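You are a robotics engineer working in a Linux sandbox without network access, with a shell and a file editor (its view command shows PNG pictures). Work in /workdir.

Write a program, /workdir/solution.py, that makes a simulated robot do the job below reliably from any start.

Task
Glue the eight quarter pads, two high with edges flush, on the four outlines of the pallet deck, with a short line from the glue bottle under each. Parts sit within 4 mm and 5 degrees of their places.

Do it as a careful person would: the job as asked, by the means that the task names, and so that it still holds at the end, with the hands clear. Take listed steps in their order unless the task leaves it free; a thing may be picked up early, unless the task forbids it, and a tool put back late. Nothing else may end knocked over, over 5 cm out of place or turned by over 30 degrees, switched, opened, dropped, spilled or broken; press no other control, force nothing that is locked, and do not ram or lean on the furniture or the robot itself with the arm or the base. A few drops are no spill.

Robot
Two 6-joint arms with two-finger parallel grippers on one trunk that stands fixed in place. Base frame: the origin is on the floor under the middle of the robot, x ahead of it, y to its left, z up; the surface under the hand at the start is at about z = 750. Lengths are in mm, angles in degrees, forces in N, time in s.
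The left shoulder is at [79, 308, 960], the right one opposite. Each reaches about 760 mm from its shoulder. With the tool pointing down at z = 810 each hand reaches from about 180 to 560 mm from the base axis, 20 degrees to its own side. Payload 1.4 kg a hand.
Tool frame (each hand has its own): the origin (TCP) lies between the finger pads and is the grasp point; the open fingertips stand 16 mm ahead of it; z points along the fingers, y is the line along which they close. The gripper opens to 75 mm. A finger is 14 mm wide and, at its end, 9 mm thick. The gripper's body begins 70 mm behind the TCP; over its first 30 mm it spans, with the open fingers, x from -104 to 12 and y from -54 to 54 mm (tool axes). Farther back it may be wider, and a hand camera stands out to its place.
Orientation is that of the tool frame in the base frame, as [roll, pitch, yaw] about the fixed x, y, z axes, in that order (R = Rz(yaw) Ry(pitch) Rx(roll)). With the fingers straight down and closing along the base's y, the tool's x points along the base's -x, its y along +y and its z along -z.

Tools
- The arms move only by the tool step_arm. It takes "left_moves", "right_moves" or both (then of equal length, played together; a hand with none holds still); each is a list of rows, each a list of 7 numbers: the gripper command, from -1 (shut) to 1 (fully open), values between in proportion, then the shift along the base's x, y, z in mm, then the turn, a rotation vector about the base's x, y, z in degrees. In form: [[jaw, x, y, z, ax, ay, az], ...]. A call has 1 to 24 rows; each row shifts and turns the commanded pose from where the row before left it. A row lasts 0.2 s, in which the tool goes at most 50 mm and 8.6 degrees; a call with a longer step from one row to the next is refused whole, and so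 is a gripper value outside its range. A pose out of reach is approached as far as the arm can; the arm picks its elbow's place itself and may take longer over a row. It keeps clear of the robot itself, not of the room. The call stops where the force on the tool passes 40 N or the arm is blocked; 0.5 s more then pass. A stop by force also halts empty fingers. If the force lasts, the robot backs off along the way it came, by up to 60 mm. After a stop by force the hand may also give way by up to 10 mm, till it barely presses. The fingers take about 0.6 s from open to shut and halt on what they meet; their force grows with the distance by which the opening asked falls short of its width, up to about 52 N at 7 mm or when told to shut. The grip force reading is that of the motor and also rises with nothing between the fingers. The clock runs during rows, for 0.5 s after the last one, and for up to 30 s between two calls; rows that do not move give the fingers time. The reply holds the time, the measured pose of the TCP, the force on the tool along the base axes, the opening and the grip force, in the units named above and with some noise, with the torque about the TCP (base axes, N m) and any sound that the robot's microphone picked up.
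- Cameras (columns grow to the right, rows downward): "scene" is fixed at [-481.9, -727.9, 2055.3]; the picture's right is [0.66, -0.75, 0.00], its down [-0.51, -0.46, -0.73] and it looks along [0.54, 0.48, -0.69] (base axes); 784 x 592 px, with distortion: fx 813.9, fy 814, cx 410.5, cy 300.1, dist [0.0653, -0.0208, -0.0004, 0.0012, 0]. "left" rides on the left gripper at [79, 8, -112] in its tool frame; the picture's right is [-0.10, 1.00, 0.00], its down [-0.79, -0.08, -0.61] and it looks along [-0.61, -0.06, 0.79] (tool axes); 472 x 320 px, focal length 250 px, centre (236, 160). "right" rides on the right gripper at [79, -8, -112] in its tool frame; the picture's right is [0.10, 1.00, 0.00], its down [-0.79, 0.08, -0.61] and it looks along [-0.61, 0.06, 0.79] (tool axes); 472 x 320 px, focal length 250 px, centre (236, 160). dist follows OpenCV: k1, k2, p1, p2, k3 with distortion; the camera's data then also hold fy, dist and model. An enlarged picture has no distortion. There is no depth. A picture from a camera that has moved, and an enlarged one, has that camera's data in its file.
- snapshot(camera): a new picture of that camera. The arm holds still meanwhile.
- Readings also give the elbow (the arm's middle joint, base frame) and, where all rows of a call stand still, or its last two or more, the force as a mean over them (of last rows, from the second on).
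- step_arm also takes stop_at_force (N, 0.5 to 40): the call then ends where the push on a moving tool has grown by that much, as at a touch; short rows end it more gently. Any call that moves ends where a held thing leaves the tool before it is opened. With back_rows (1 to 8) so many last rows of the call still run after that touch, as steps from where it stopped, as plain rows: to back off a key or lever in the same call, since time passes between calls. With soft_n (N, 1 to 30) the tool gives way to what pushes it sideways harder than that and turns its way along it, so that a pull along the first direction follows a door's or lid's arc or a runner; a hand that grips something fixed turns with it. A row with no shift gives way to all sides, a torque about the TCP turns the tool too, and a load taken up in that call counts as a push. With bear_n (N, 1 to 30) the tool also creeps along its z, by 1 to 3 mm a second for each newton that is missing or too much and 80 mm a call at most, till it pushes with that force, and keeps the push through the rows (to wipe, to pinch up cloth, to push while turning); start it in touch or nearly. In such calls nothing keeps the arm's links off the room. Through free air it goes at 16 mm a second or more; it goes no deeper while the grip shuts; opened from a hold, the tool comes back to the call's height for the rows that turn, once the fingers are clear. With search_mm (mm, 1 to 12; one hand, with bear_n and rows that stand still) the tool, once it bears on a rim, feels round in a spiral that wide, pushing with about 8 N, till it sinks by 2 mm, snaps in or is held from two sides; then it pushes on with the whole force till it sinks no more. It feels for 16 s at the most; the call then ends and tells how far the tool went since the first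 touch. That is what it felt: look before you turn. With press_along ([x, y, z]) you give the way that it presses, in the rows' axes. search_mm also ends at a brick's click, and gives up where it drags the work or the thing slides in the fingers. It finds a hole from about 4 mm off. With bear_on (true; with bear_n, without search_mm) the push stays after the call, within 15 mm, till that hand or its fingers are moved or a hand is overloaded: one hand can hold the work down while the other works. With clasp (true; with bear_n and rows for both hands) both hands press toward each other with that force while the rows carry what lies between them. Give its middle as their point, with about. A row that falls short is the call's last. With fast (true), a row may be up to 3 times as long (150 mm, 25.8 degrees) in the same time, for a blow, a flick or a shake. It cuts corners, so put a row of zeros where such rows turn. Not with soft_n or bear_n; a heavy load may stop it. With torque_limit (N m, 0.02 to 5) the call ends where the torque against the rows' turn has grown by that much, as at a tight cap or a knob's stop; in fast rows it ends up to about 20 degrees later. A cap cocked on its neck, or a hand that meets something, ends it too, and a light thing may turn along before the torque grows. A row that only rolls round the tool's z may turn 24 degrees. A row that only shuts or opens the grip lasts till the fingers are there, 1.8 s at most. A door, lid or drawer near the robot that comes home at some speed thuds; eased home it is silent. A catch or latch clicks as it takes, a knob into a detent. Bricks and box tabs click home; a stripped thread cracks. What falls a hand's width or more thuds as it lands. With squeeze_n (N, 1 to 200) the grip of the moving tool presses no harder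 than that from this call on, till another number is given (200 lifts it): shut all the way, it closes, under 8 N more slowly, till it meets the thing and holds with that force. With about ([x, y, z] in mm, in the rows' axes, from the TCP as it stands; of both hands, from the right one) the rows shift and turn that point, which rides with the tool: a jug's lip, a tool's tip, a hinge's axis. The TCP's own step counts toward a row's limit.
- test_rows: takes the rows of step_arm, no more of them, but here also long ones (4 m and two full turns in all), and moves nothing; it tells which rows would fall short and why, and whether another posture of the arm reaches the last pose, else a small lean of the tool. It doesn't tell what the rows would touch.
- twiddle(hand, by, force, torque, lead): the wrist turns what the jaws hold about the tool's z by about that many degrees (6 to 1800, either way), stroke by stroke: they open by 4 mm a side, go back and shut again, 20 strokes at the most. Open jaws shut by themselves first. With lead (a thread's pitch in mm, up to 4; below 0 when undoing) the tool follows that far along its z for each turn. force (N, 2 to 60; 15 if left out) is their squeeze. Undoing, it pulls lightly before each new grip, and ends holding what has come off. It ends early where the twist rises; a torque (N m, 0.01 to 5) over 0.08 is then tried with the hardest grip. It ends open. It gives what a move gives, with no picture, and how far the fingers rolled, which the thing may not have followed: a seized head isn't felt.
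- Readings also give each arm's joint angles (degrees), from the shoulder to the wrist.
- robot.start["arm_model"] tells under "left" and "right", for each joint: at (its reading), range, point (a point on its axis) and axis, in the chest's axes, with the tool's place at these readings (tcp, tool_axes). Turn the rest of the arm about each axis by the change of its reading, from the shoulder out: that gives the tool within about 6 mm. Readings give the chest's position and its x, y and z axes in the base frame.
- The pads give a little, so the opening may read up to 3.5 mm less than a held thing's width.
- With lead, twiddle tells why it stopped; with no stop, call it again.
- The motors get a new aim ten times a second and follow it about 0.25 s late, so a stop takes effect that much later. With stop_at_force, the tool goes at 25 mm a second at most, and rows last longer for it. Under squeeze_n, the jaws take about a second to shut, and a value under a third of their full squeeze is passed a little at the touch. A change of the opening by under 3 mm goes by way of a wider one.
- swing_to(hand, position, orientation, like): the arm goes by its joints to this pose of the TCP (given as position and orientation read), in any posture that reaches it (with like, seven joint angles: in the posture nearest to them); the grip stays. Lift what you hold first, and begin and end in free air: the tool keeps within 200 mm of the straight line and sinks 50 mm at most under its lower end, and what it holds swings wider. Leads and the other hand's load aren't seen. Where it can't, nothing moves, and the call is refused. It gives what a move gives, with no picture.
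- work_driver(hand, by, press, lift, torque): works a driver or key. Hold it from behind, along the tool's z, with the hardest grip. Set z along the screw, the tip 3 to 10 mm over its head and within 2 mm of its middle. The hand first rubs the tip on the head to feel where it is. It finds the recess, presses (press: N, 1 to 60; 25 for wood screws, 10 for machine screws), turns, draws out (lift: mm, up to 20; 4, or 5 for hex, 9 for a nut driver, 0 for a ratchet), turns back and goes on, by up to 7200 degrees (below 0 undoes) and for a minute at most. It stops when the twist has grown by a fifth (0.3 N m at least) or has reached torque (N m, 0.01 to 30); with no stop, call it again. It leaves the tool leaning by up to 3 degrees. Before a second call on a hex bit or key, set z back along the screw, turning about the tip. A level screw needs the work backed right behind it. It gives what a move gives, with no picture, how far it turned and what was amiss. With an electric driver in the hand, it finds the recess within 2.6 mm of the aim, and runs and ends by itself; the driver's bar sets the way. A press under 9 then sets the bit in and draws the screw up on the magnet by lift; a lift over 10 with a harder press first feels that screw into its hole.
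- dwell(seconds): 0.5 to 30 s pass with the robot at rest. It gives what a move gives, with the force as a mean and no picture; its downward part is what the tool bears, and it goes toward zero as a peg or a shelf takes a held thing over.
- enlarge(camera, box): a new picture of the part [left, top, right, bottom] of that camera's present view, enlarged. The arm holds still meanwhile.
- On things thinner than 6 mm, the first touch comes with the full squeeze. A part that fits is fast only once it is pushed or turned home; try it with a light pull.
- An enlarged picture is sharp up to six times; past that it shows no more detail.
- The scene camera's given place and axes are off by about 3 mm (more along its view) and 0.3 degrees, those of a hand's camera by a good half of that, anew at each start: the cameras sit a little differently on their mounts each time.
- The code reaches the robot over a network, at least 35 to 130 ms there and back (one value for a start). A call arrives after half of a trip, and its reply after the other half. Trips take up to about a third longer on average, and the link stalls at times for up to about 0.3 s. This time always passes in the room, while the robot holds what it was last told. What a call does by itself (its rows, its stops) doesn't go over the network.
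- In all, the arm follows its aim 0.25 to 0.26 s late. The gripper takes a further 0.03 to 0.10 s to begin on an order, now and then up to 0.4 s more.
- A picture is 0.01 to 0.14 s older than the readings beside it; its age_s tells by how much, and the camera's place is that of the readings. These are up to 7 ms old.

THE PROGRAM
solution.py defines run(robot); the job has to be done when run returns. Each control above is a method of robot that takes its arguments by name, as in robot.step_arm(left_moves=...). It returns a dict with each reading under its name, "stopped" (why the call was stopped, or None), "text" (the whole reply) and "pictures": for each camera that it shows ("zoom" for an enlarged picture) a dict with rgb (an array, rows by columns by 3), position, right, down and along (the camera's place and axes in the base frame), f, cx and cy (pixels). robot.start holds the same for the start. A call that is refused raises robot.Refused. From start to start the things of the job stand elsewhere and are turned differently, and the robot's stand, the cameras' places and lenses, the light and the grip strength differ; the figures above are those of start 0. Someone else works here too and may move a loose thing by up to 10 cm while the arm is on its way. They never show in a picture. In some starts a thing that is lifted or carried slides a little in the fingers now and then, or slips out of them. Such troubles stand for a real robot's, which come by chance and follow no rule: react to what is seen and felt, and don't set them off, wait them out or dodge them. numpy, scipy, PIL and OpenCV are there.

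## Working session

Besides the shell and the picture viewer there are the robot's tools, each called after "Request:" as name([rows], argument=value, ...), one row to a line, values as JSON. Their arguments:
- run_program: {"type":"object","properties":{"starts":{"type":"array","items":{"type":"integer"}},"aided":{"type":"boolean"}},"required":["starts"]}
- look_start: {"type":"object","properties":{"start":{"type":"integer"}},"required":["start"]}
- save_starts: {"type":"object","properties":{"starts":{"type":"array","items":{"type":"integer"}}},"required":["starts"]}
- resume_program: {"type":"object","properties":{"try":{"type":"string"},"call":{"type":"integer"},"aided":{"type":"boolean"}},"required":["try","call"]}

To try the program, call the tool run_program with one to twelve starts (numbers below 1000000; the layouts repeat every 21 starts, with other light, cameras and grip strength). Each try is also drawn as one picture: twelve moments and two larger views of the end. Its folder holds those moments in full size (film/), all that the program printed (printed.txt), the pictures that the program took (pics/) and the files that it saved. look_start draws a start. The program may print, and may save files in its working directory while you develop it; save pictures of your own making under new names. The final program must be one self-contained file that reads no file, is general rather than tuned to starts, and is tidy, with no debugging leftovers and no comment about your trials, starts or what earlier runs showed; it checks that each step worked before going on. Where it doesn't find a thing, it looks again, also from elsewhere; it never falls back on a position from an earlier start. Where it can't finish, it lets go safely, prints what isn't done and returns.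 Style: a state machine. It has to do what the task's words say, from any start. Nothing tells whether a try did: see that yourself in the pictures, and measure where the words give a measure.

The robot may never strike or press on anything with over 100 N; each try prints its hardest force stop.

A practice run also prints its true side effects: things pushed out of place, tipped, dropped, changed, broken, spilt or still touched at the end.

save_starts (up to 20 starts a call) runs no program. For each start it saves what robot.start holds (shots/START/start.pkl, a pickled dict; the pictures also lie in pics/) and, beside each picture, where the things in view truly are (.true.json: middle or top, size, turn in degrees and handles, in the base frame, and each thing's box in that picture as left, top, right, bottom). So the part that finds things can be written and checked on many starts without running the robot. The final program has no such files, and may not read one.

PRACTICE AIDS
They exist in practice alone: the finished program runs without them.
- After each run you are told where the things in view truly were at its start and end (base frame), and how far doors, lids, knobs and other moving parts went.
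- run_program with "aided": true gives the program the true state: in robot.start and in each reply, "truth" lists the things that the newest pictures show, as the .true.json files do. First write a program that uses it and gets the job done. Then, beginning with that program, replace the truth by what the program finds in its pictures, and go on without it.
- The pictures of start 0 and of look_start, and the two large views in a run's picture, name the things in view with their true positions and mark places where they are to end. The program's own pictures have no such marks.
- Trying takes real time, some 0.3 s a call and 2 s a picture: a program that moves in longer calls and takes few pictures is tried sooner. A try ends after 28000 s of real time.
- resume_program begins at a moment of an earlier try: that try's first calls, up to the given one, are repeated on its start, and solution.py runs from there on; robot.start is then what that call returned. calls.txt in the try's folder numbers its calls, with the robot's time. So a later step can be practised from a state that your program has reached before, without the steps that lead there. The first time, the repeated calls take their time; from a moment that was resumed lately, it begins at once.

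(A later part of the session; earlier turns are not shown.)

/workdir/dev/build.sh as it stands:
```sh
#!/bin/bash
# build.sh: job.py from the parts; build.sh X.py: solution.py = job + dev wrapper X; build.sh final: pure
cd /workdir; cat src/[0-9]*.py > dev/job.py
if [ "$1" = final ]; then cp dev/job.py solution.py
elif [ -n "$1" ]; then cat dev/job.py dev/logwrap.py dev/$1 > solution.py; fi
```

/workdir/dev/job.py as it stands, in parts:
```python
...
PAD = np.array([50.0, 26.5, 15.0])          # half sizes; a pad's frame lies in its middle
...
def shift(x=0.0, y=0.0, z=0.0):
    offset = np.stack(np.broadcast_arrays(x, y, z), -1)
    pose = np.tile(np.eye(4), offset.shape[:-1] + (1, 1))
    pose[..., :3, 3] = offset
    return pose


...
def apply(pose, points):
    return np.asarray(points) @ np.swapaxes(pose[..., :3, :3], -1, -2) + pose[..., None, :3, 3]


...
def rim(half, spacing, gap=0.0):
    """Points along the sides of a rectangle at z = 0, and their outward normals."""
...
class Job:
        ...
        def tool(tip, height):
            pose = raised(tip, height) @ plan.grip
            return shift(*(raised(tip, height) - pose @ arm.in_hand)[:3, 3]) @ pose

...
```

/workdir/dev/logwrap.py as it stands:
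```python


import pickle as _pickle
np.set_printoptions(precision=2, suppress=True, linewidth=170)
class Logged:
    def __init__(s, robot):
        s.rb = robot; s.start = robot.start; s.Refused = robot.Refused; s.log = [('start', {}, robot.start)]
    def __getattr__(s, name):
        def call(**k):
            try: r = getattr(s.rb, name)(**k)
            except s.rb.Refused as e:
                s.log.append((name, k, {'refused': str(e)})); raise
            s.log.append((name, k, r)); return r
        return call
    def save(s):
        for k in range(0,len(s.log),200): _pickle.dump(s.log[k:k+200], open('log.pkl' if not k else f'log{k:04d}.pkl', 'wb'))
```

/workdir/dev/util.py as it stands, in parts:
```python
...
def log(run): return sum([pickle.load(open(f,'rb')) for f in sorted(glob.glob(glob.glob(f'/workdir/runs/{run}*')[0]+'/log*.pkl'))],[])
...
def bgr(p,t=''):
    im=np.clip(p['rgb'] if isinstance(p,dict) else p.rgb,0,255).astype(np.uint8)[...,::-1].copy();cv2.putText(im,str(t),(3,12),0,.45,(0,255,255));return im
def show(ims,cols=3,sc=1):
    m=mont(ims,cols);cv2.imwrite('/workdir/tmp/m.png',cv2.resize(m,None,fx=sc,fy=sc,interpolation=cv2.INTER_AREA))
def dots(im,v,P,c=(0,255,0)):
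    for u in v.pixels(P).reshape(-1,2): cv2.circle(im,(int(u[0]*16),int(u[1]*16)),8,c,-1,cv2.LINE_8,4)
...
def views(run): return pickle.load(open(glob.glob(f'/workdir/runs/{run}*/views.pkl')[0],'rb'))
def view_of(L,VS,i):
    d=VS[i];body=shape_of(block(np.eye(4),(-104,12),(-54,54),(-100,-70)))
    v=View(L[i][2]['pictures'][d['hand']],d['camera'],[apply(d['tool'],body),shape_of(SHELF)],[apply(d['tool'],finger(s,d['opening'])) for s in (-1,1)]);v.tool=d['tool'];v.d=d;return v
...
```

```bash
cd /workdir; ls runs | tail -20; cat dev/x_run.py; cat dev/util.py; cat dev/t24.py; cat runs/028_start50/printed.txt | tail -60
```

```text
027_start29
027_start32
027_start34
027_start35
027_start36
027_start37
027_start40
027_start41
028_start43
028_start44
028_start45
028_start46
028_start47
028_start48
028_start50
028_start51
028_start52
028_start53
028_start54
028_start55
import sys as _sys, time as _time, io as _io
_STATES="find_deck calibrate survey plan pull pick gauge_pad set_down lay check_pad take_bottle draw_lines return_bottle inspect_glue recover search right_pad".split()
_TR=[];_ST={};_OFF=[0]
def _trace(cls,name,show):
    f=getattr(cls,name)
    def g(*a,**k):
        r=f(*a,**k);show(r,*a,**k);return r
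    g.__name__=name;setattr(cls,name,g)
def _say(*a): _TR.append(f'{_J.now:6.1f} #{len(_RB.log)-1} '+' '.join(str(x) for x in a))
class _P(_pickle.Pickler):
    def persistent_id(s,o):
        if o is _RB: return 'robot'
        if isinstance(o,type) and globals().get(o.__name__) is o: return o.__name__
        if isinstance(o,dict) and 'pictures' in o and 'text' in o: return None
class _U(_pickle.Unpickler):
    def persistent_load(s,n): return _RB if n=='robot' else globals()[n]
def _dump(job):
    keep=[a.reply for a in job.arms]
    for a in job.arms: a.reply={k:v for k,v in a.reply.items() if k!='pictures'}
    st=job.state;job.state=None;b=_io.BytesIO();_P(b).dump(job);job.state=st
    for a,r in zip(job.arms,keep): a.reply=r
    return b.getvalue()
def _gn(g):
    y,r,t=Rotation.from_matrix((g@inv(pointing(0)))[:3,:3]).as_euler('ZXY',degrees=True);return f't{-t:.0f} b{-g[0,3]:.0f} r{r:.0f} y{y:.0f}'
def _wrap(name):
    f=getattr(Job,name)
    def g(s):
        t=s.task
        _ST[len(_RB.log)-1]=(name,_dump(s))
        if name!='plan': _say('==',name,s.arm.hand if not t else t.arm.hand, *( [t.start[:2,3].round(),_gn(t.grip),'->',(s.bench.spots.index(t.spot) if t.spot else t.goal[:2,3].round()),round(t.cost)] if name=='pick' else [t.pad.pose[:2,3].round(),t.force,(t.end-t.start)[:3,3].round(),t.length,round(t.cost)] if name=='pull' else []))
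        n=len(t.spot.pads) if name=='lay' else 0
        try: r=f(s)
        except Trouble as e: _say('!! trouble',e);raise
        if name=='survey': _say('pads',[(*p.pose[:2,3].round().astype(int).tolist(),p.hits) for p in s.bench.loose],'bottle',s.bench.bottle is not None and s.bench.bottle[:2,3])
        if name=='calibrate': _say('deck',untwist(s.bench.deck),len(s.sightings))
        if name=='pull': _say('pulled',untwist(t.pad.pose).round(),t.pad in s.bench.loose)
        if name=='lay' and len(t.spot.pads)>n: _say('laid',s.bench.spots.index(t.spot),untwist(inv(t.spot.place)@nearer_end(t.spot.pads[-1],t.spot.place)))
        return r
    g.__name__=name;setattr(Job,name,g)
for _n in [n for n in _STATES if hasattr(Job,n)]: _wrap(_n)
def _hand(r,v,g,*a):
    A=_J.arm;t=_J.task if A.holding=='pad' else _J.gluing
    _say('  hand',r and untwist(inv(v.tool)@r.pose@t.grip),round(A.opening,1),(_LF[0].found,_LF[0].shown))
def _tracef(name,show):
    f=globals()[name]
    def g(*a,**k):
        r=f(*a,**k);show(r,*a);return r
    globals()[name]=g
_tracef('fit_held_pad',_hand);_tracef('fit_held_bottle',_hand)
_trace(Arm,'take_back',lambda r,s,a,b:_say('  short',a,b,re.search(r'\((row.*?);',s.reply['text'])[1]))
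def _sight(r,b,view,spot,*a,**k):
    e=''
    if r is not None and _J.arm.holding=='pad': e=untwist(inv(r@_J.task.goal)@view.tool@_J.arm.in_hand)
    _say('  sight',None if r is None else untwist(inv(b.deck@spot.place)@r@spot.place).round(1),_LF[0].found,_LF[0].shown,'err',e)
_LF=[None]
_trace(Bench,'sight',_sight)
_tk=track
def track(*a,**k):
    _LF[0]=_tk(*a,**k);return _LF[0]
_fp=fit_pad
def fit_pad(v,g,*a,**k):
    r=_fp(v,g,*a,**k)
    if a and a[0][0] in (8,2): _say('  close',r and untwist(inv(g)@r.pose),_LF[0].found,_LF[0].shown)
    return r
_go=glue_on
def glue_on(*a):
    r=_go(*a);_say('  glue',(r>1).sum(),r.sum());return r
_hs=pad_has_slid
def pad_has_slid(*a):
    r=_hs(*a)
    if r: _say('  SLID',a[2])
    return r
_lk=Arm.look
_VS={}
def _look(s):
    v=_lk(s);_VS[len(_RB.log)-1]=dict(hand=s.hand,camera=v.camera,tool=v.tool,in_hand=_J.arm.in_hand,holding=_J.arm.holding,opening=s.opening,deck=_J.bench and _J.bench.deck,pads=_J.bench and [list(x.pads) for x in _J.bench.spots],bottle=_J.bench and _J.bench.bottle);return v
Arm.look=_look
def run(robot):
    global _J,_RB
    _RB=Logged(robot)
    if '_RESUME' in globals():
        import base64,zlib
        n,name,blob=_RESUME;_RB.log+=[('skip',{},{})]*n
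        _J=_U(_io.BytesIO(zlib.decompress(base64.b64decode(blob)))).load()
        _J.state=getattr(_J,name)
    else: _J=Job(_RB)
    try: (globals().get('main') or Job.run)(_J)
    finally:
        _RB.save();open('trace.txt','w').write('\n'.join(_TR)+'\n');_pickle.dump(_VS,open('views.pkl','wb'));_pickle.dump(_ST,open('states.pkl','wb'));print('cpu',round(_time.process_time()),'time',round(_J.now))
import pickle,time,sys,glob,numpy as np,cv2,layouts
sys.path.insert(0,'/workdir/tmp');from mont import mont
import job
from job import *
np.set_printoptions(precision=2,suppress=True,linewidth=170)
def log(run): return sum([pickle.load(open(f,'rb')) for f in sorted(glob.glob(glob.glob(f'/workdir/runs/{run}*')[0]+'/log*.pkl'))],[])
def snaps(L): return [(i,k['camera'],r['pictures'][k['camera']]) for i,(n,k,r) in enumerate(L) if n=='snapshot']
def bgr(p,t=''):
    im=np.clip(p['rgb'] if isinstance(p,dict) else p.rgb,0,255).astype(np.uint8)[...,::-1].copy();cv2.putText(im,str(t),(3,12),0,.45,(0,255,255));return im
def show(ims,cols=3,sc=1):
    m=mont(ims,cols);cv2.imwrite('/workdir/tmp/m.png',cv2.resize(m,None,fx=sc,fy=sc,interpolation=cv2.INTER_AREA))
def dots(im,v,P,c=(0,255,0)):
    for u in v.pixels(P).reshape(-1,2): cv2.circle(im,(int(u[0]*16),int(u[1]*16)),8,c,-1,cv2.LINE_8,4)
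class Fake:
    def __init__(s,L): s.start=L[0][2];s.L=L
    def snapshot(s,camera): return s.L[s.i][2]
def view_at(arm,L,i):
    arm.robot.i=i;arm.reply=[x[2] for x in L[:i] if 'time_s' in x[2]][-1];return arm.look()
def rpose(r,h):
    p=shift(*r[f'{h}_position']);p[:3,:3]=Rotation.from_euler('xyz',r[f'{h}_orientation'],degrees=True).as_matrix();return p
def joints(L,h):
    "per step_arm call of hand h: index, aims per row (joint), reading after"
    c=Chain(1 if h=='left' else -1);aim=rpose(L[0][2],h);out=[]
    for i,(n,k,r) in enumerate(L):
        if n=='step_arm' and f'{h}_moves' in k and 'text' in r:
            A=[]
            m=re.search(r'out of reach.*?row (\d+)',r['text'])
            for row in k[f'{h}_moves'][:int(m[1]) if m else 24]:
                t=twist([0,0,0,*row[4:]])@aim;t[:3,3]=aim[:3,3]+row[1:4];aim=t;A.append(aim)
            out.append((i,c.inverse(np.array(A)),c.inverse(rpose(r,h)),r))
            if r['stopped']: aim=rpose(r,h)
    return out
def views(run): return pickle.load(open(glob.glob(f'/workdir/runs/{run}*/views.pkl')[0],'rb'))
def view_of(L,VS,i):
    d=VS[i];body=shape_of(block(np.eye(4),(-104,12),(-54,54),(-100,-70)))
    v=View(L[i][2]['pictures'][d['hand']],d['camera'],[apply(d['tool'],body),shape_of(SHELF)],[apply(d['tool'],finger(s,d['opening'])) for s in (-1,1)]);v.tool=d['tool'];v.d=d;return v
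def plot(series,t='',w=600,h=120):
    im=np.full((h,w,3),255,np.uint8);lo=min(np.min(s) for s in series);hi=max(np.max(s) for s in series)+1e-6
    for s,c in zip(series,((200,0,0),(0,0,220),(0,150,0))):
        P=np.c_[np.linspace(4,w-4,len(s)),h-5-(np.array(s)-lo)/(hi-lo)*(h-10)].astype(np.int32);cv2.polylines(im,[P],False,c,1)
        for p in P: cv2.circle(im,tuple(map(int,p)),1,c,-1)
    cv2.putText(im,f'{t} {lo:.1f}..{hi:.1f}',(w//2-40,12),0,.42,(0,0,0));im[-1]=0;return im
def states(run): return pickle.load(open(glob.glob(f'/workdir/runs/{run}*/states.pkl')[0],'rb'))
def load_state(blob,robot=None):
    import io
    class U(pickle.Unpickler):
        def persistent_load(s,n): return robot if n=='robot' else getattr(job,n)
    return U(io.BytesIO(blob)).load()
def gname(g):
    y,r,t=Rotation.from_matrix((g@inv(pointing(0)))[:3,:3]).as_euler('ZXY',degrees=True);return f'{-t:z.0f}/{-g[0,3]:z.0f}'+(f'r{r:.0f}' if abs(r)>1 else '')+(f'y{y:.0f}' if abs(y)>1 else '')
from util import *
run,a,b=sys.argv[1],int(sys.argv[2]),int(sys.argv[3]);L=log(run)
for i in range(a,b+1):
    n,k,r=L[i]
    if n=='snapshot': print(i,'snap',k['camera']);continue
    h='left' if 'left_moves' in k else 'right' if 'right_moves' in k else None
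    rows=np.array(k[h+'_moves']) if h else None
    for h in [h] if h else ['left','right']:
        print(i,n[:5],h[0],r.get('time_s'),len(rows) if rows is not None else '',{x:y for x,y in k.items() if 'moves' not in x},r.get(h+'_position'),r.get(h+'_orientation'),'F',r.get(h+'_force'),'w',r.get(h+'_gripper_width'),r.get(h+'_grip_force'),(r.get('stopped') or '')[:60],[v for x,v in r.items() if 'sound' in x or 'hear' in x] or '')
    if r.get('stopped') and len(sys.argv)>4: print(r['text']);print(rows.round(1))
pick: the fingers don't get down beside the pad
take_bottle: the bottle doesn't sit right in the fingers
take_bottle: the bottle doesn't sit right in the fingers
pick: the fingers don't get down beside the pad
lay: the pad doesn't come down on its place
set_down: the right arm was stopped: stopped in row 4 (right hand): the force on the tool passed its limit at 45 N (the readings are from after the stop); the commanded pose is now the measured one
set_down: the right arm was stopped: stopped in row 11 (right hand): the arm was blocked; the commanded pose is now the measured one
set_down: the right arm was stopped: stopped in row 7 (right hand): the force on the tool passed its limit at 44 N (the readings are from after the stop); the commanded pose is now the measured one
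Not done: 2 of the eight pads aren't glued on.
cpu 113 time 1297
```

```bash
cd /workdir; cat runs/028_start50/trace.txt | cut -c1-170 | grep -v "^ *[0-9.]* #[0-9]* *glue" | head -230; ls runs/028_start50
```

```text
   0.0 #0 == find_deck left
   5.6 #3 == calibrate left
  93.1 #37 deck [469.77  14.96 773.    -0.    -0.   -90.71] 14
  93.1 #37 == survey right
 121.5 #53 pads [(674, -221, 4), (499, 259, 3), (630, 274, 4), (656, 103, 4), (463, -271, 2), (559, -250, 3), (358, -290, 2), (365, 256, 1)] bottle [651.6  -79.17]
 121.5 #53 == take_bottle right
 135.3 #60   hand [-0.92 -1.02 -1.55 -0.05 -1.52  0.11] 40.8 (36, 39)
 135.3 #60 == draw_lines right
 138.0 #62   hand [-0.11 -0.98 -1.88  0.01  0.53 -0.  ] 40.8 (37, 38)
 153.2 #69   hand [ 0.08 -0.95 -1.97  0.06  1.5  -0.09] 40.8 (39, 39)
 171.0 #78   hand [-0.01 -0.85 -1.92 -0.04  1.66  0.09] 40.8 (37, 38)
 184.9 #84   hand [-0.45 -1.05 -1.69  0.07  0.74 -0.1 ] 40.8 (34, 39)
 197.1 #88 == return_bottle right
 200.6 #90   hand [-0.89 -0.99 -1.42 -0.05 -0.28  0.1 ] 40.8 (36, 39)
 208.5 #96   hand [-0.49 -0.83 -1.65 -0.04  0.67  0.08] 40.8 (38, 38)
 211.9 #99 == inspect_glue right
 215.0 #101   sight [ 1.9 -0.2  0.5  0.2  0.1  0.1] 301 301 err 
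 217.0 #103   sight [ 2.2 -1.2  0.1 -0.1 -0.1 -0. ] 311 311 err 
 219.2 #105   sight [0.5 0.5 0.4 0.  0.3 0. ] 231 231 err 
 219.2 #105 == pick left [630. 274.] t35 b-0 r0 y-0 -> 0 39
 239.6 #116 == gauge_pad left
 239.6 #117   hand [-0.04 -1.82  1.01 -0.32 -0.35  0.34] 52.4 (91, 92)
 239.6 #117 == lay left
 245.5 #119   SLID 2.0
 246.7 #120 == gauge_pad left
 251.9 #122   hand [ 4.08 -1.7  11.88 -0.59  0.32  0.09] 52.0 (89, 92)
 251.9 #122 == lay left
 257.8 #124   sight [ 6.1 -0.2  0.8 -0.2 -0.1 -0.2] 131 148 err [-6.11 -0.82 42.    0.14  0.53  0.33]
 259.7 #126   sight [ 5.6  0.3  0.8 -0.2 -0.1 -0.2] 98 123 err [ 4.01  3.48 11.14  1.33 -0.37  0.06]
 269.4 #137   SLID 4.0
 271.2 #138 == gauge_pad left
 276.4 #140   hand [ 8.07 -1.73 17.16 -0.77  0.43  0.12] 52.0 (86, 92)
 276.4 #140 == lay left
 282.3 #142   sight [ 4.8 -1.4  0.7 -0.2 -0.1 -0.1] 138 150 err [-5.72  3.48 45.44  0.8  -0.05  0.2 ]
 284.4 #144   sight [ 5.2 -0.9  0.8 -0.2 -0.1 -0.1] 99 117 err [ 1.36  4.04 13.69  1.58 -0.47  0.15]
 289.4 #150   sight [ 3.3  2.8  0.7 -0.2 -0.2 -0. ] 125 201 err [ 1.62 -3.26  1.99  0.05 -0.15  0.07]
 296.1 #157   sight [ 3.4  1.1  0.9 -0.2 -0.2  0.1] 124 177 err [ 0.15  3.46  1.57  1.18  0.58 -0.  ]
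 304.0 #166   sight [ 2.3  1.6  1.  -0.2 -0.2 -0. ] 155 198 err [ 2.03 -3.8   2.6  -0.3  -0.03 -0.12]
 312.6 #175   sight [ 2.7  1.2  1.2 -0.3 -0.2  0.1] 146 183 err [-0.73  0.36  1.51  0.64  1.   -0.14]
 325.7 #180 laid 0 [-0.73  0.36 15.    0.    0.   -0.14]
 325.7 #180 == check_pad left
 325.7 #181   sight [ 3.6  1.8  2.4  0.1 -0.2  0. ] 283 300 err 
 325.7 #181 == pick right [ 559. -250.] t-10 b-0 r0 y-0 -> 1 18
 351.6 #195 == gauge_pad right
 351.6 #196   hand [ 0.12 -1.03 -0.46  0.58  0.15  0.18] 52.2 (51, 72)
 351.6 #196 == lay right
 359.6 #199   sight [ 0.3 -3.7  0.   0.  -0.   0. ] 120 122 err [ 0.39  5.45 47.95  0.46  0.42 -0.12]
 361.7 #201   sight [ 0.3 -3.8  0.   0.   0.   0. ] 63 63 err [-1.92  4.01 10.22  1.2   0.77  0.06]
 370.5 #211   sight [ 0.6 -3.  -0.   0.   0.   0. ] 63 63 err [-0.01 -0.6   2.04  0.35  0.31 -0.03]
 379.0 #220   sight [ 0.9 -3.6  0.   0.   0.   0. ] 60 61 err [-0.48  0.68  0.51  0.33  0.31 -0.02]
 392.1 #225 laid 1 [-0.48  0.68 15.    0.    0.   -0.02]
 392.1 #225 == check_pad right
 392.1 #226   sight [ 0.8 -3.1 -0.3  0.   0.1 -0.1] 125 151 err 
 401.7 #229   sight [ 3.4  0.6  2.7 -0.  -0.1 -0.3] 179 181 err 
 401.7 #229 == take_bottle right
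 421.1 #238   hand [-0.14 -0.85 -1.18 -0.48 -0.06  0.21] 40.8 (37, 38)
 421.1 #238 == draw_lines right
 424.1 #240   hand [-0.31 -1.08 -1.41 -0.3  -1.32  0.  ] 40.8 (34, 38)
 441.6 #249   hand [-0.17 -1.01 -1.27 -0.38 -0.44  0.09] 40.8 (33, 38)
 454.5 #254 == return_bottle right
 459.2 #257   hand [-0.13 -0.9  -1.25 -0.49 -0.32  0.22] 40.8 (36, 38)
 472.8 #266   hand [-0.1  -0.88 -1.22 -0.42 -0.13  0.14] 40.8 (37, 38)
 476.2 #269 == inspect_glue right
 478.8 #271   sight [ 1.4 -1.4  0.7  0.1 -0.1 -0.1] 296 298 err 
 481.5 #273   sight [ 0.4 -0.4  0.4  0.   0.2 -0. ] 233 243 err 
 481.5 #273 == pick left [499. 259.] t-0 b-0 r0 y-0 -> 2 3
 497.6 #281 == gauge_pad left
 497.6 #282   hand [-0.71 -1.92 -0.03  0.23  0.52  0.02] 52.3 (75, 92)
 497.6 #282 == lay left
 503.9 #284   sight [-1.  -0.2  0.1  0.   0.  -0.1] 125 158 err [ 0.33  1.43 45.49  0.15 -0.28  0.27]
 506.1 #286   sight [-0.3  1.2  0.2  0.  -0.  -0.2] 123 153 err [ 2.42  1.94 11.47  1.38 -0.98  0.04]
 514.2 #295   sight [-0.7  1.8  0.2  0.  -0.  -0.2] 100 140 err [ 1.87  2.14  4.55  1.37 -0.59  0.11]
 524.6 #306   sight [-0.5  2.1  0.2  0.  -0.  -0.2] 93 125 err [ 0.21  0.28  1.37  1.03 -0.05  0.03]
 537.9 #311 laid 2 [ 0.21  0.28 15.    0.    0.    0.03]
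 537.9 #311 == check_pad left
 537.9 #312   sight [-0.6  0.4  0.6  0.2 -0.  -0.1] 218 267 err 
 537.9 #312 == pick right [ 358. -290.] t-0 b-0 r0 y-0 -> 3 1
 554.6 #320 == gauge_pad right
 554.6 #321   hand [ 0.27 -1.05  0.42 -0.28  0.23 -0.09] 52.5 (69, 92)
 554.6 #321 == lay right
 558.3 #323   sight [ 1.2 -1.7 -0.1 -0.  -0.   0. ] 113 121 err [ 1.88 -5.02 48.56 -0.27 -0.34 -0.19]
 560.4 #325   sight [ 0.9 -1.4 -0.   0.  -0.   0. ] 121 131 err [ 4.43 -7.87 12.94 -2.1  -1.49 -0.1 ]
 565.5 #331   sight [ 0.8 -1.4 -0.   0.  -0.   0.1] 112 126 err [ 1.94 -0.97  3.38 -0.03 -0.99 -0.05]
 571.7 #338   sight [ 1.7 -1.2 -0.   0.  -0.   0.1] 106 113 err [ 0.87 -0.58  0.61 -0.05 -0.6  -0.12]
 584.9 #343 laid 3 [-0.87  0.58 15.    0.    0.   -0.12]
 584.9 #343 == check_pad right
 584.9 #344   sight [ 1.8 -1.4 -0.3  0.1  0.   0. ] 187 200 err 
 584.9 #344 == pull left [656. 103.] 0.0 [10. 59.  0.] 50.0 -24
 610.6 #350   close [ 2.59  2.44  1.6  -0.04  0.02 -0.01] 50 50
 622.5 #356 pulled [678. 159. 768.   0.  -0. -26.] True
 622.5 #356 == pull right [ 677. -219.] 0.0 [-77. -64.   0.] 90.0 -22
 644.2 #364   close [-0.7   1.43 -1.46  0.04 -0.01 -0.37] 51 54
 661.4 #373 pulled [ 607. -278.  766.    0.   -0.  -50.] False
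 661.4 #373 == survey right
 673.6 #380 pads [(678, 158, 8), (462, -273, 4), (365, 255, 2), (639, -246, 2)] bottle [650.8  -79.17]
 673.6 #380 == pick right [ 639. -246.] t28 b12 r15 y-0 -> [ 365. -359.] 65
 690.4 #389 !! trouble the fingers don't get down beside the pad
 690.4 #389 == recover right
 695.0 #392 == pull right [ 641. -246.] 0.0 [-61. -51.   0.] 70.0 -23
 710.2 #397   close [ 2.48  2.42 -0.08  0.03 -0.16  0.21] 60 61
 726.6 #406 pulled [ 618. -269.  766.    0.   -0.  -50.] True
 726.6 #406 == take_bottle right
 737.4 #413   hand [37.4  -0.74 14.16 -0.31  1.77  0.57] 40.7 (27, 48)
 737.4 #413 !! trouble the bottle doesn't sit right in the fingers
 737.4 #413 == recover right
 740.1 #415 == return_bottle right
 741.7 #417   hand [25.59 -0.85  8.8  -0.13  4.8   0.41] 40.7 (33, 47)
 754.9 #426   hand [38.53 -0.77 11.71 -0.33  4.89  0.58] 40.7 (24, 45)
 758.4 #429 == inspect_glue right
 758.4 #429 == take_bottle right
 771.2 #438   hand [35.27  0.1   7.24 -0.24 -0.99  0.75] 40.1 (42, 44)
 771.2 #438 !! trouble the bottle doesn't sit right in the fingers
 771.2 #438 == recover right
 773.9 #440 == return_bottle right
 775.7 #442   hand [35.28  0.05  6.49 -0.58 -1.91  1.35] 40.1 (43, 44)
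 788.9 #451   hand [35.25  0.03  6.39 -0.65 -2.27  1.47] 40.1 (39, 43)
 792.3 #454 == inspect_glue right
 792.3 #454 == take_bottle right
 803.2 #461   hand [-0.11 -1.34 -1.63  0.17 -0.58 -0.27] 40.6 (38, 39)
 803.2 #461 == draw_lines right
 805.9 #463   hand [-0.06 -0.92 -1.6   0.1  -0.36 -0.16] 40.6 (37, 38)
 823.6 #472   hand [ 0.56 -1.05 -1.96  0.13  1.   -0.21] 40.6 (39, 39)
 841.2 #481   hand [ 1.91 -1.   -1.51 -0.1   1.79  0.2 ] 40.5 (39, 39)
 856.0 #488   hand [ 1.38 -1.08 -1.25  0.04  0.55 -0.05] 40.5 (34, 39)
 871.4 #495 == return_bottle right
 874.8 #497   hand [ 1.27 -1.3  -1.14  0.01  0.27  0.02] 40.5 (37, 39)
 888.2 #506   hand [ 1.65 -0.99 -1.33 -0.08  1.14  0.17] 40.5 (35, 39)
 892.0 #509 == inspect_glue right
 894.3 #511   sight [ 3.  -0.7  0.2  0.1 -0.1 -0.1] 174 183 err 
 896.8 #513   sight [ 1.4 -0.5  1.2  0.1  0.1  0. ] 228 245 err 
 899.3 #515   sight [ 3.7 -0.3 -0.1  0.  -0.1 -0.2] 182 195 err 
 901.4 #517   sight [ 1.5 -1.5  0.4  0.  -0.  -0.1] 299 310 err 
 905.3 #519   sight [ 2.  -0.6 -0.6  0.2 -0.2  0.1] 346 378 err 
 905.3 #519 == pick left [678. 158.] t35 b24 r0 y-0 -> 0 54
 924.2 #529 == gauge_pad left
 924.2 #530   hand [-1.75 -1.8   2.99  0.06  0.19 -0.02] 52.3 (65, 92)
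 924.2 #530 == lay left
 927.8 #532   sight [ 3.4  0.9  0.5 -0.1 -0.   0.1] 73 107 err [-6.8  -1.68 43.08 -0.19  0.4   0.16]
 929.8 #534   sight [ 4.6 -0.5  0.6 -0.1  0.   0.1] 68 115 err [-0.16  6.24 12.61  1.72 -0.13 -0.12]
 932.0 #537   sight [ 4.3  0.5  0.6 -0.1 -0.   0. ] 77 115 err [-0.1   0.2   4.8   0.32 -0.36 -0.05]
 941.7 #547   sight [ 4.9  0.1  0.7 -0.1 -0.   0. ] 72 101 err [ 0.26  0.46  2.58 -0.28 -0.18 -0.05]
 941.7 #548   sight [ 4.9 -0.1  0.7 -0.1 -0.  -0. ] 73 99 err [ 0.18  0.61  2.56 -0.28 -0.17 -0.02]
 944.3 #551   sight [ 4.6  0.4  0.7 -0.1 -0.  -0.1] 77 103 err [ 0.15  0.44  2.37 -0.28 -0.17  0.06]
 957.5 #556 laid 0 [ 0.15  0.44 45.    0.    0.    0.06]
 957.5 #556 == check_pad left
 957.5 #557   sight [ 3.6  1.2  2.4  0.1 -0.1 -0.1] 110 130 err 
 957.5 #557 == pick right [ 618. -269.] t35 b-0 r0 y-0 -> 1 40
 977.5 #567 !! trouble the fingers don't get down beside the pad
 977.5 #567 == recover right
 982.3 #570 == pick left [365. 255.] t-0 b-0 r0 y-0 -> 2 2
 997.1 #578 == gauge_pad left
 997.1 #579   hand [-0.45 -1.85 -0.07  0.11  0.75 -0.1 ] 52.0 (73, 92)
 997.1 #579 == lay left
1002.9 #581   sight [-0.4  0.9  0.2  0.  -0.  -0. ] 97 123 err [-0.83 -0.59 46.22 -0.15  0.23  0.2 ]
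1005.1 #583   sight [-0.2  0.6  0.3  0.  -0.  -0.1] 88 116 err [ 2.31  3.78  9.09  1.3  -0.72 -0.2 ]
1009.2 #588   sight [-0.8  0.6  0.3 -0.  -0.  -0.1] 84 113 err [ 0.88  0.25  2.4   0.01 -0.28 -0.08]
1015.6 #595   sight [-1.2  0.7  0.4 -0.  -0.  -0. ] 83 116 err [ 0.82  0.21  0.86 -0.24 -0.16 -0.11]
1028.7 #600 laid 2 [ 0.82  0.21 45.    0.    0.   -0.11]
1028.7 #600 == check_pad left
1028.7 #601   sight [-1.7 -0.3  1.1 -0.  -0.1  0. ] 160 179 err 
1028.7 #601 == pick right [ 464. -274.] t-0 b-0 r0 y-0 -> 3 2
1048.6 #612 == gauge_pad right
1048.6 #613   hand [-0.07 -0.97  1.89 -0.86 -0.35 -0.06] 52.1 (72, 92)
1048.6 #613 == lay right
1055.8 #616   sight [ 1.  -1.8 -0.  -0.   0.   0.1] 112 130 err [ 0.21 -7.   48.23 -0.81  0.37 -0.12]
1058.0 #618   sight [ 0.9 -1.4  0.  -0.   0.   0. ] 102 117 err [ 3.91 -5.81 10.48 -1.87 -1.05 -0.17]
1064.0 #625   sight [ 0.6 -1.1  0.  -0.   0.  -0. ] 111 113 err [ 1.39 -0.55  3.74 -0.28 -0.33 -0.04]
1073.1 #634   sight [ 1.1 -1.3 -0.  -0.   0.  -0. ] 105 115 err [ 1.86 -1.79  2.11  0.55  0.32 -0.03]
1078.0 #640   sight [ 1.9 -1.8 -0.1 -0.   0.  -0. ] 111 118 err [ 1.85 -1.56  2.56  0.56  0.5  -0.05]
1083.5 #646   sight [ 2.1 -2.9 -0.1 -0.  -0.   0. ] 99 122 err [ 2.   -2.    1.92  0.65  0.6  -0.09]
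1091.4 #655   sight [ 3.1 -4.2 -0.2 -0.1 -0.   0. ] 105 123 err [ 1.98 -2.07  2.32  0.92  0.91 -0.01]
1101.5 #666   sight [ 3.6 -5.2 -0.2 -0.1 -0.   0. ] 94 124 err [ 2.02 -2.82  1.63  1.49  1.44  0.08]
1109.5 #675   sight [ 4.  -5.9 -0.3 -0.1 -0.  -0. ] 100 123 err [ 1.96 -2.65  2.31  1.76  1.75  0.13]
1122.0 #688   sight [ 6.  -9.4 -0.3 -0.1 -0.  -0. ] 87 126 err [ 2.04 -4.07  0.42  2.77  3.11  0.58]
1122.0 #688 !! trouble the pad doesn't come down on its place
1122.0 #688 == recover right
1126.5 #690 == set_down right
1143.6 #696 !! trouble the right arm was stopped: stopped in row 4 (right hand): the force on the tool passed its limit at 45 N (the readings are from after the stop); th
1143.6 #696 == recover right
1147.5 #698 == set_down right
1150.3 #699 !! trouble the right arm was stopped: stopped in row 11 (right hand): the arm was blocked; the commanded pose is now the measured one
1150.3 #699 == recover right
1152.9 #701 == set_down right
1160.9 #705 !! trouble the right arm was stopped: stopped in row 7 (right hand): the force on the tool passed its limit at 44 N (the readings are from after the stop); th
1160.9 #705 == recover right
1164.3 #707 == set_down right
1179.2 #715 == pull right [ 615. -267.] 0.0 [-75. -27.   0.] 70.0 -17
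1191.5 #717 pulled [ 615. -267.  766.   -0.   -0.  -50.] False
1191.5 #717 == survey right
1216.2 #729 pads [(402, -239, 2)] bottle [649.95 -80.35]
1216.2 #729 == survey right
1245.1 #742 pads [] bottle [649.95 -80.35]
1245.1 #742 == survey right
1274.2 #755 pads [] bottle [649.95 -80.35]
calls.txt
film
film.png
log.pkl
log0200.pkl
log0400.pkl
log0600.pkl
pics
printed.txt
solution.py
states.pkl
trace.txt
views.pkl
```

```bash
cd /workdir/dev; cat > t25.py <<'E'
from util import *
run=sys.argv[1];L=log(run);VS=views(run);ims=[]
for i in map(int,sys.argv[2:]):
    i=min(VS,key=lambda k:abs(k-i));v=view_of(L,VS,i);im=bgr(v,i);d=v.d
    if d['holding']=='pad': dots(im,v,apply(v.tool@d['in_hand']@shift(z=15),rim(PAD,8)[0]))
    ims.append(im)
show(ims,3)
E
./build.sh >/dev/null; python t25.py 028_start50 408 413 417 426 438 461 384 386 562 ; python t24.py 028_start50 381 392;python t24.py 028_start50 406 416; python t24.py 028_start50 430 439; python t24.py 028_start50 558 569
```

```text
381 step_ l 678.7 17 {} [179.4, 510.4, 1013.4] [179.1, 16.4, -121.0] F [2.8, 2.7, 1.4] w 75.2 0.0  
382 step_ r 683.1 19 {} [629.6, -229.0, 844.9] [163.1, 28.7, 126.8] F [0.7, 0.4, 1.6] w 74.8 0.1  
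383 snap right
384 step_ r 684.9 5 {} [632.1, -228.3, 813.2] [163.6, 28.4, 126.5] F [0.0, 0.1, 1.7] w 74.8 0.1  
385 step_ r 686.1 3 {} [632.9, -227.0, 813.9] [163.2, 28.7, 126.1] F [4.4, 0.8, -1.1] w 74.8 0.1  
386 step_ r 687.2 3 {} [633.9, -227.0, 815.1] [162.8, 28.7, 125.7] F [5.2, 0.2, -0.6] w 74.8 0.1  
387 step_ r 688.4 3 {} [630.2, -225.8, 816.3] [163.6, 28.7, 126.3] F [6.3, 0.6, -1.6] w 74.8 0.0  
388 snap right
389 step_ r 690.4 7 {} [635.4, -227.4, 791.6] [162.4, 29.3, 125.8] F [-1.1, 0.3, 1.7] w 74.8 0.1  
390 dwell l 691.5  {'seconds': 0.5} [179.1, 510.0, 1013.0] [179.1, 16.3, -121.0] F [1.4, 0.9, 1.4] w 75.2 0.2  
390 dwell r 691.5  {'seconds': 0.5} [635.4, -227.5, 791.5] [162.4, 29.3, 125.8] F [-1.4, 0.8, 1.1] w 74.8 0.0  
391 step_ r 692.4 2 {'squeeze_n': 25.0} [635.3, -227.5, 791.4] [162.4, 29.3, 125.8] F [-0.4, -0.4, 1.5] w 74.8 0.0  
392 step_ r 695.0 10 {} [638.6, -228.5, 851.3] [162.2, 29.4, 125.6] F [-0.2, 0.6, -2.1] w 74.8 0.0  
406 snap right
407 step_ r 730.0 10 {} [600.0, -88.8, 902.6] [-175.0, 60.7, -152.9] F [0.0, -0.5, 0.8] w 74.9 0.1  
408 snap right
409 step_ r 732.3 8 {} [647.0, -70.6, 876.5] [-175.3, 61.2, -153.9] F [-4.7, -0.7, 0.6] w 74.9 0.0  
410 step_ r 733.4 3 {} [648.1, -66.8, 875.4] [-174.6, 61.4, -152.9] F [-4.2, -2.5, 0.3] w 74.9 0.1  
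411 step_ r 734.6 2 {'squeeze_n': 200.0} [648.3, -65.8, 875.9] [-174.1, 61.6, -152.5] F [-4.0, -1.7, 1.0] w 40.9 52.3  
412 step_ r 737.4 11 {} [650.8, -68.6, 947.6] [-173.9, 61.5, -152.4] F [0.4, 0.7, -3.3] w 40.7 52.8  
413 snap right
414 dwell l 738.5  {'seconds': 0.5} [178.3, 509.3, 1012.8] [179.2, 16.2, -121.0] F [1.1, -0.1, 0.2] w 75.2 0.0  
414 dwell r 738.5  {'seconds': 0.5} [650.9, -68.6, 947.9] [-173.9, 61.5, -152.4] F [0.3, 0.0, -3.6] w 40.7 52.7  
415 step_ r 740.1 5 {} [652.7, -67.9, 959.7] [-173.9, 61.6, -152.4] F [-1.3, 0.4, -2.7] w 40.7 52.5  
416 step_ r 741.7 5 {} [652.5, -61.6, 1000.1] [-172.4, 64.0, -151.1] F [-0.4, -0.7, 0.1] w 40.7 52.7  
430 step_ r 761.1 7 {} [610.9, -102.4, 904.1] [-172.9, 61.1, -132.0] F [-7.5, -0.3, 1.0] w 74.5 0.0  
431 snap right
432 step_ r 763.3 8 {} [652.0, -64.3, 875.6] [-173.3, 61.1, -131.7] F [-4.8, -1.6, 0.8] w 74.5 0.2  
433 step_ r 764.5 3 {} [652.2, -64.4, 876.4] [-173.6, 61.2, -132.1] F [2.9, 0.7, 0.0] w 74.5 0.1  
434 step_ r 765.7 3 {} [652.7, -64.7, 876.0] [-173.1, 61.4, -132.0] F [4.7, 1.6, -0.3] w 74.5 0.1  
435 step_ r 766.8 3 {} [650.5, -64.7, 874.2] [-173.4, 61.0, -131.9] F [2.2, 1.0, -1.3] w 74.5 0.1  
436 step_ r 768.5 2 {'squeeze_n': 200.0} [650.2, -64.2, 874.3] [-173.5, 61.0, -131.8] F [3.8, 0.7, -0.3] w 40.6 52.6  
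437 step_ r 771.2 11 {} [655.6, -66.4, 950.8] [-172.5, 62.0, -131.0] F [1.1, 0.4, -3.1] w 40.1 53.3  
438 snap right
439 dwell l 772.4  {'seconds': 0.5} [178.1, 509.0, 1012.8] [179.2, 16.2, -121.0] F [0.6, 0.8, 0.3] w 75.2 0.1  
439 dwell r 772.4  {'seconds': 0.5} [655.7, -66.4, 951.1] [-172.5, 62.1, -131.0] F [-0.7, 0.2, -3.2] w 40.1 52.9  
558 step_ l 963.3 24 {} [181.5, 508.2, 1014.5] [179.4, 17.0, -120.9] F [1.7, 1.7, 1.1] w 68.3 0.0  
559 step_ r 967.7 19 {} [623.3, -257.8, 834.7] [-179.8, 35.3, 134.6] F [1.1, -0.6, 1.0] w 68.0 0.0  
560 step_ r 968.8 3 {} [623.5, -257.6, 833.9] [-180.0, 35.6, 134.3] F [5.8, 0.7, -0.7] w 68.0 0.1  
561 snap right
562 step_ r 970.6 5 {} [624.0, -256.2, 810.2] [180.0, 36.3, 133.5] F [4.7, 0.5, 0.1] w 68.0 0.0  
563 step_ r 972.2 5 {} [624.4, -255.2, 809.1] [-180.0, 36.5, 133.7] F [5.1, 1.6, -1.0] w 68.0 0.1  
564 step_ r 973.8 5 {} [626.9, -258.9, 812.0] [179.6, 36.9, 133.0] F [1.9, 0.7, -0.4] w 68.0 0.1  
565 step_ r 975.3 5 {} [629.1, -259.2, 814.2] [179.1, 37.1, 132.8] F [0.9, 1.9, -0.4] w 68.0 0.1  
566 snap right
567 step_ r 977.5 8 {} [634.7, -255.2, 799.9] [178.3, 38.6, 132.0] F [3.4, 0.7, 7.4] w 68.1 1.0  
568 dwell l 978.6  {'seconds': 0.5} [180.8, 508.0, 1014.1] [179.3, 17.0, -120.8] F [0.8, 0.9, 2.0] w 68.3 0.1  
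568 dwell r 978.6  {'seconds': 0.5} [634.7, -255.2, 799.9] [178.3, 38.6, 132.0] F [2.9, 2.2, 6.6] w 68.1 0.4  
569 step_ r 979.5 2 {'squeeze_n': 25.0} [634.7, -255.2, 799.9] [178.3, 38.6, 132.0] F [3.4, 1.8, 7.1] w 68.1 0.4  
```

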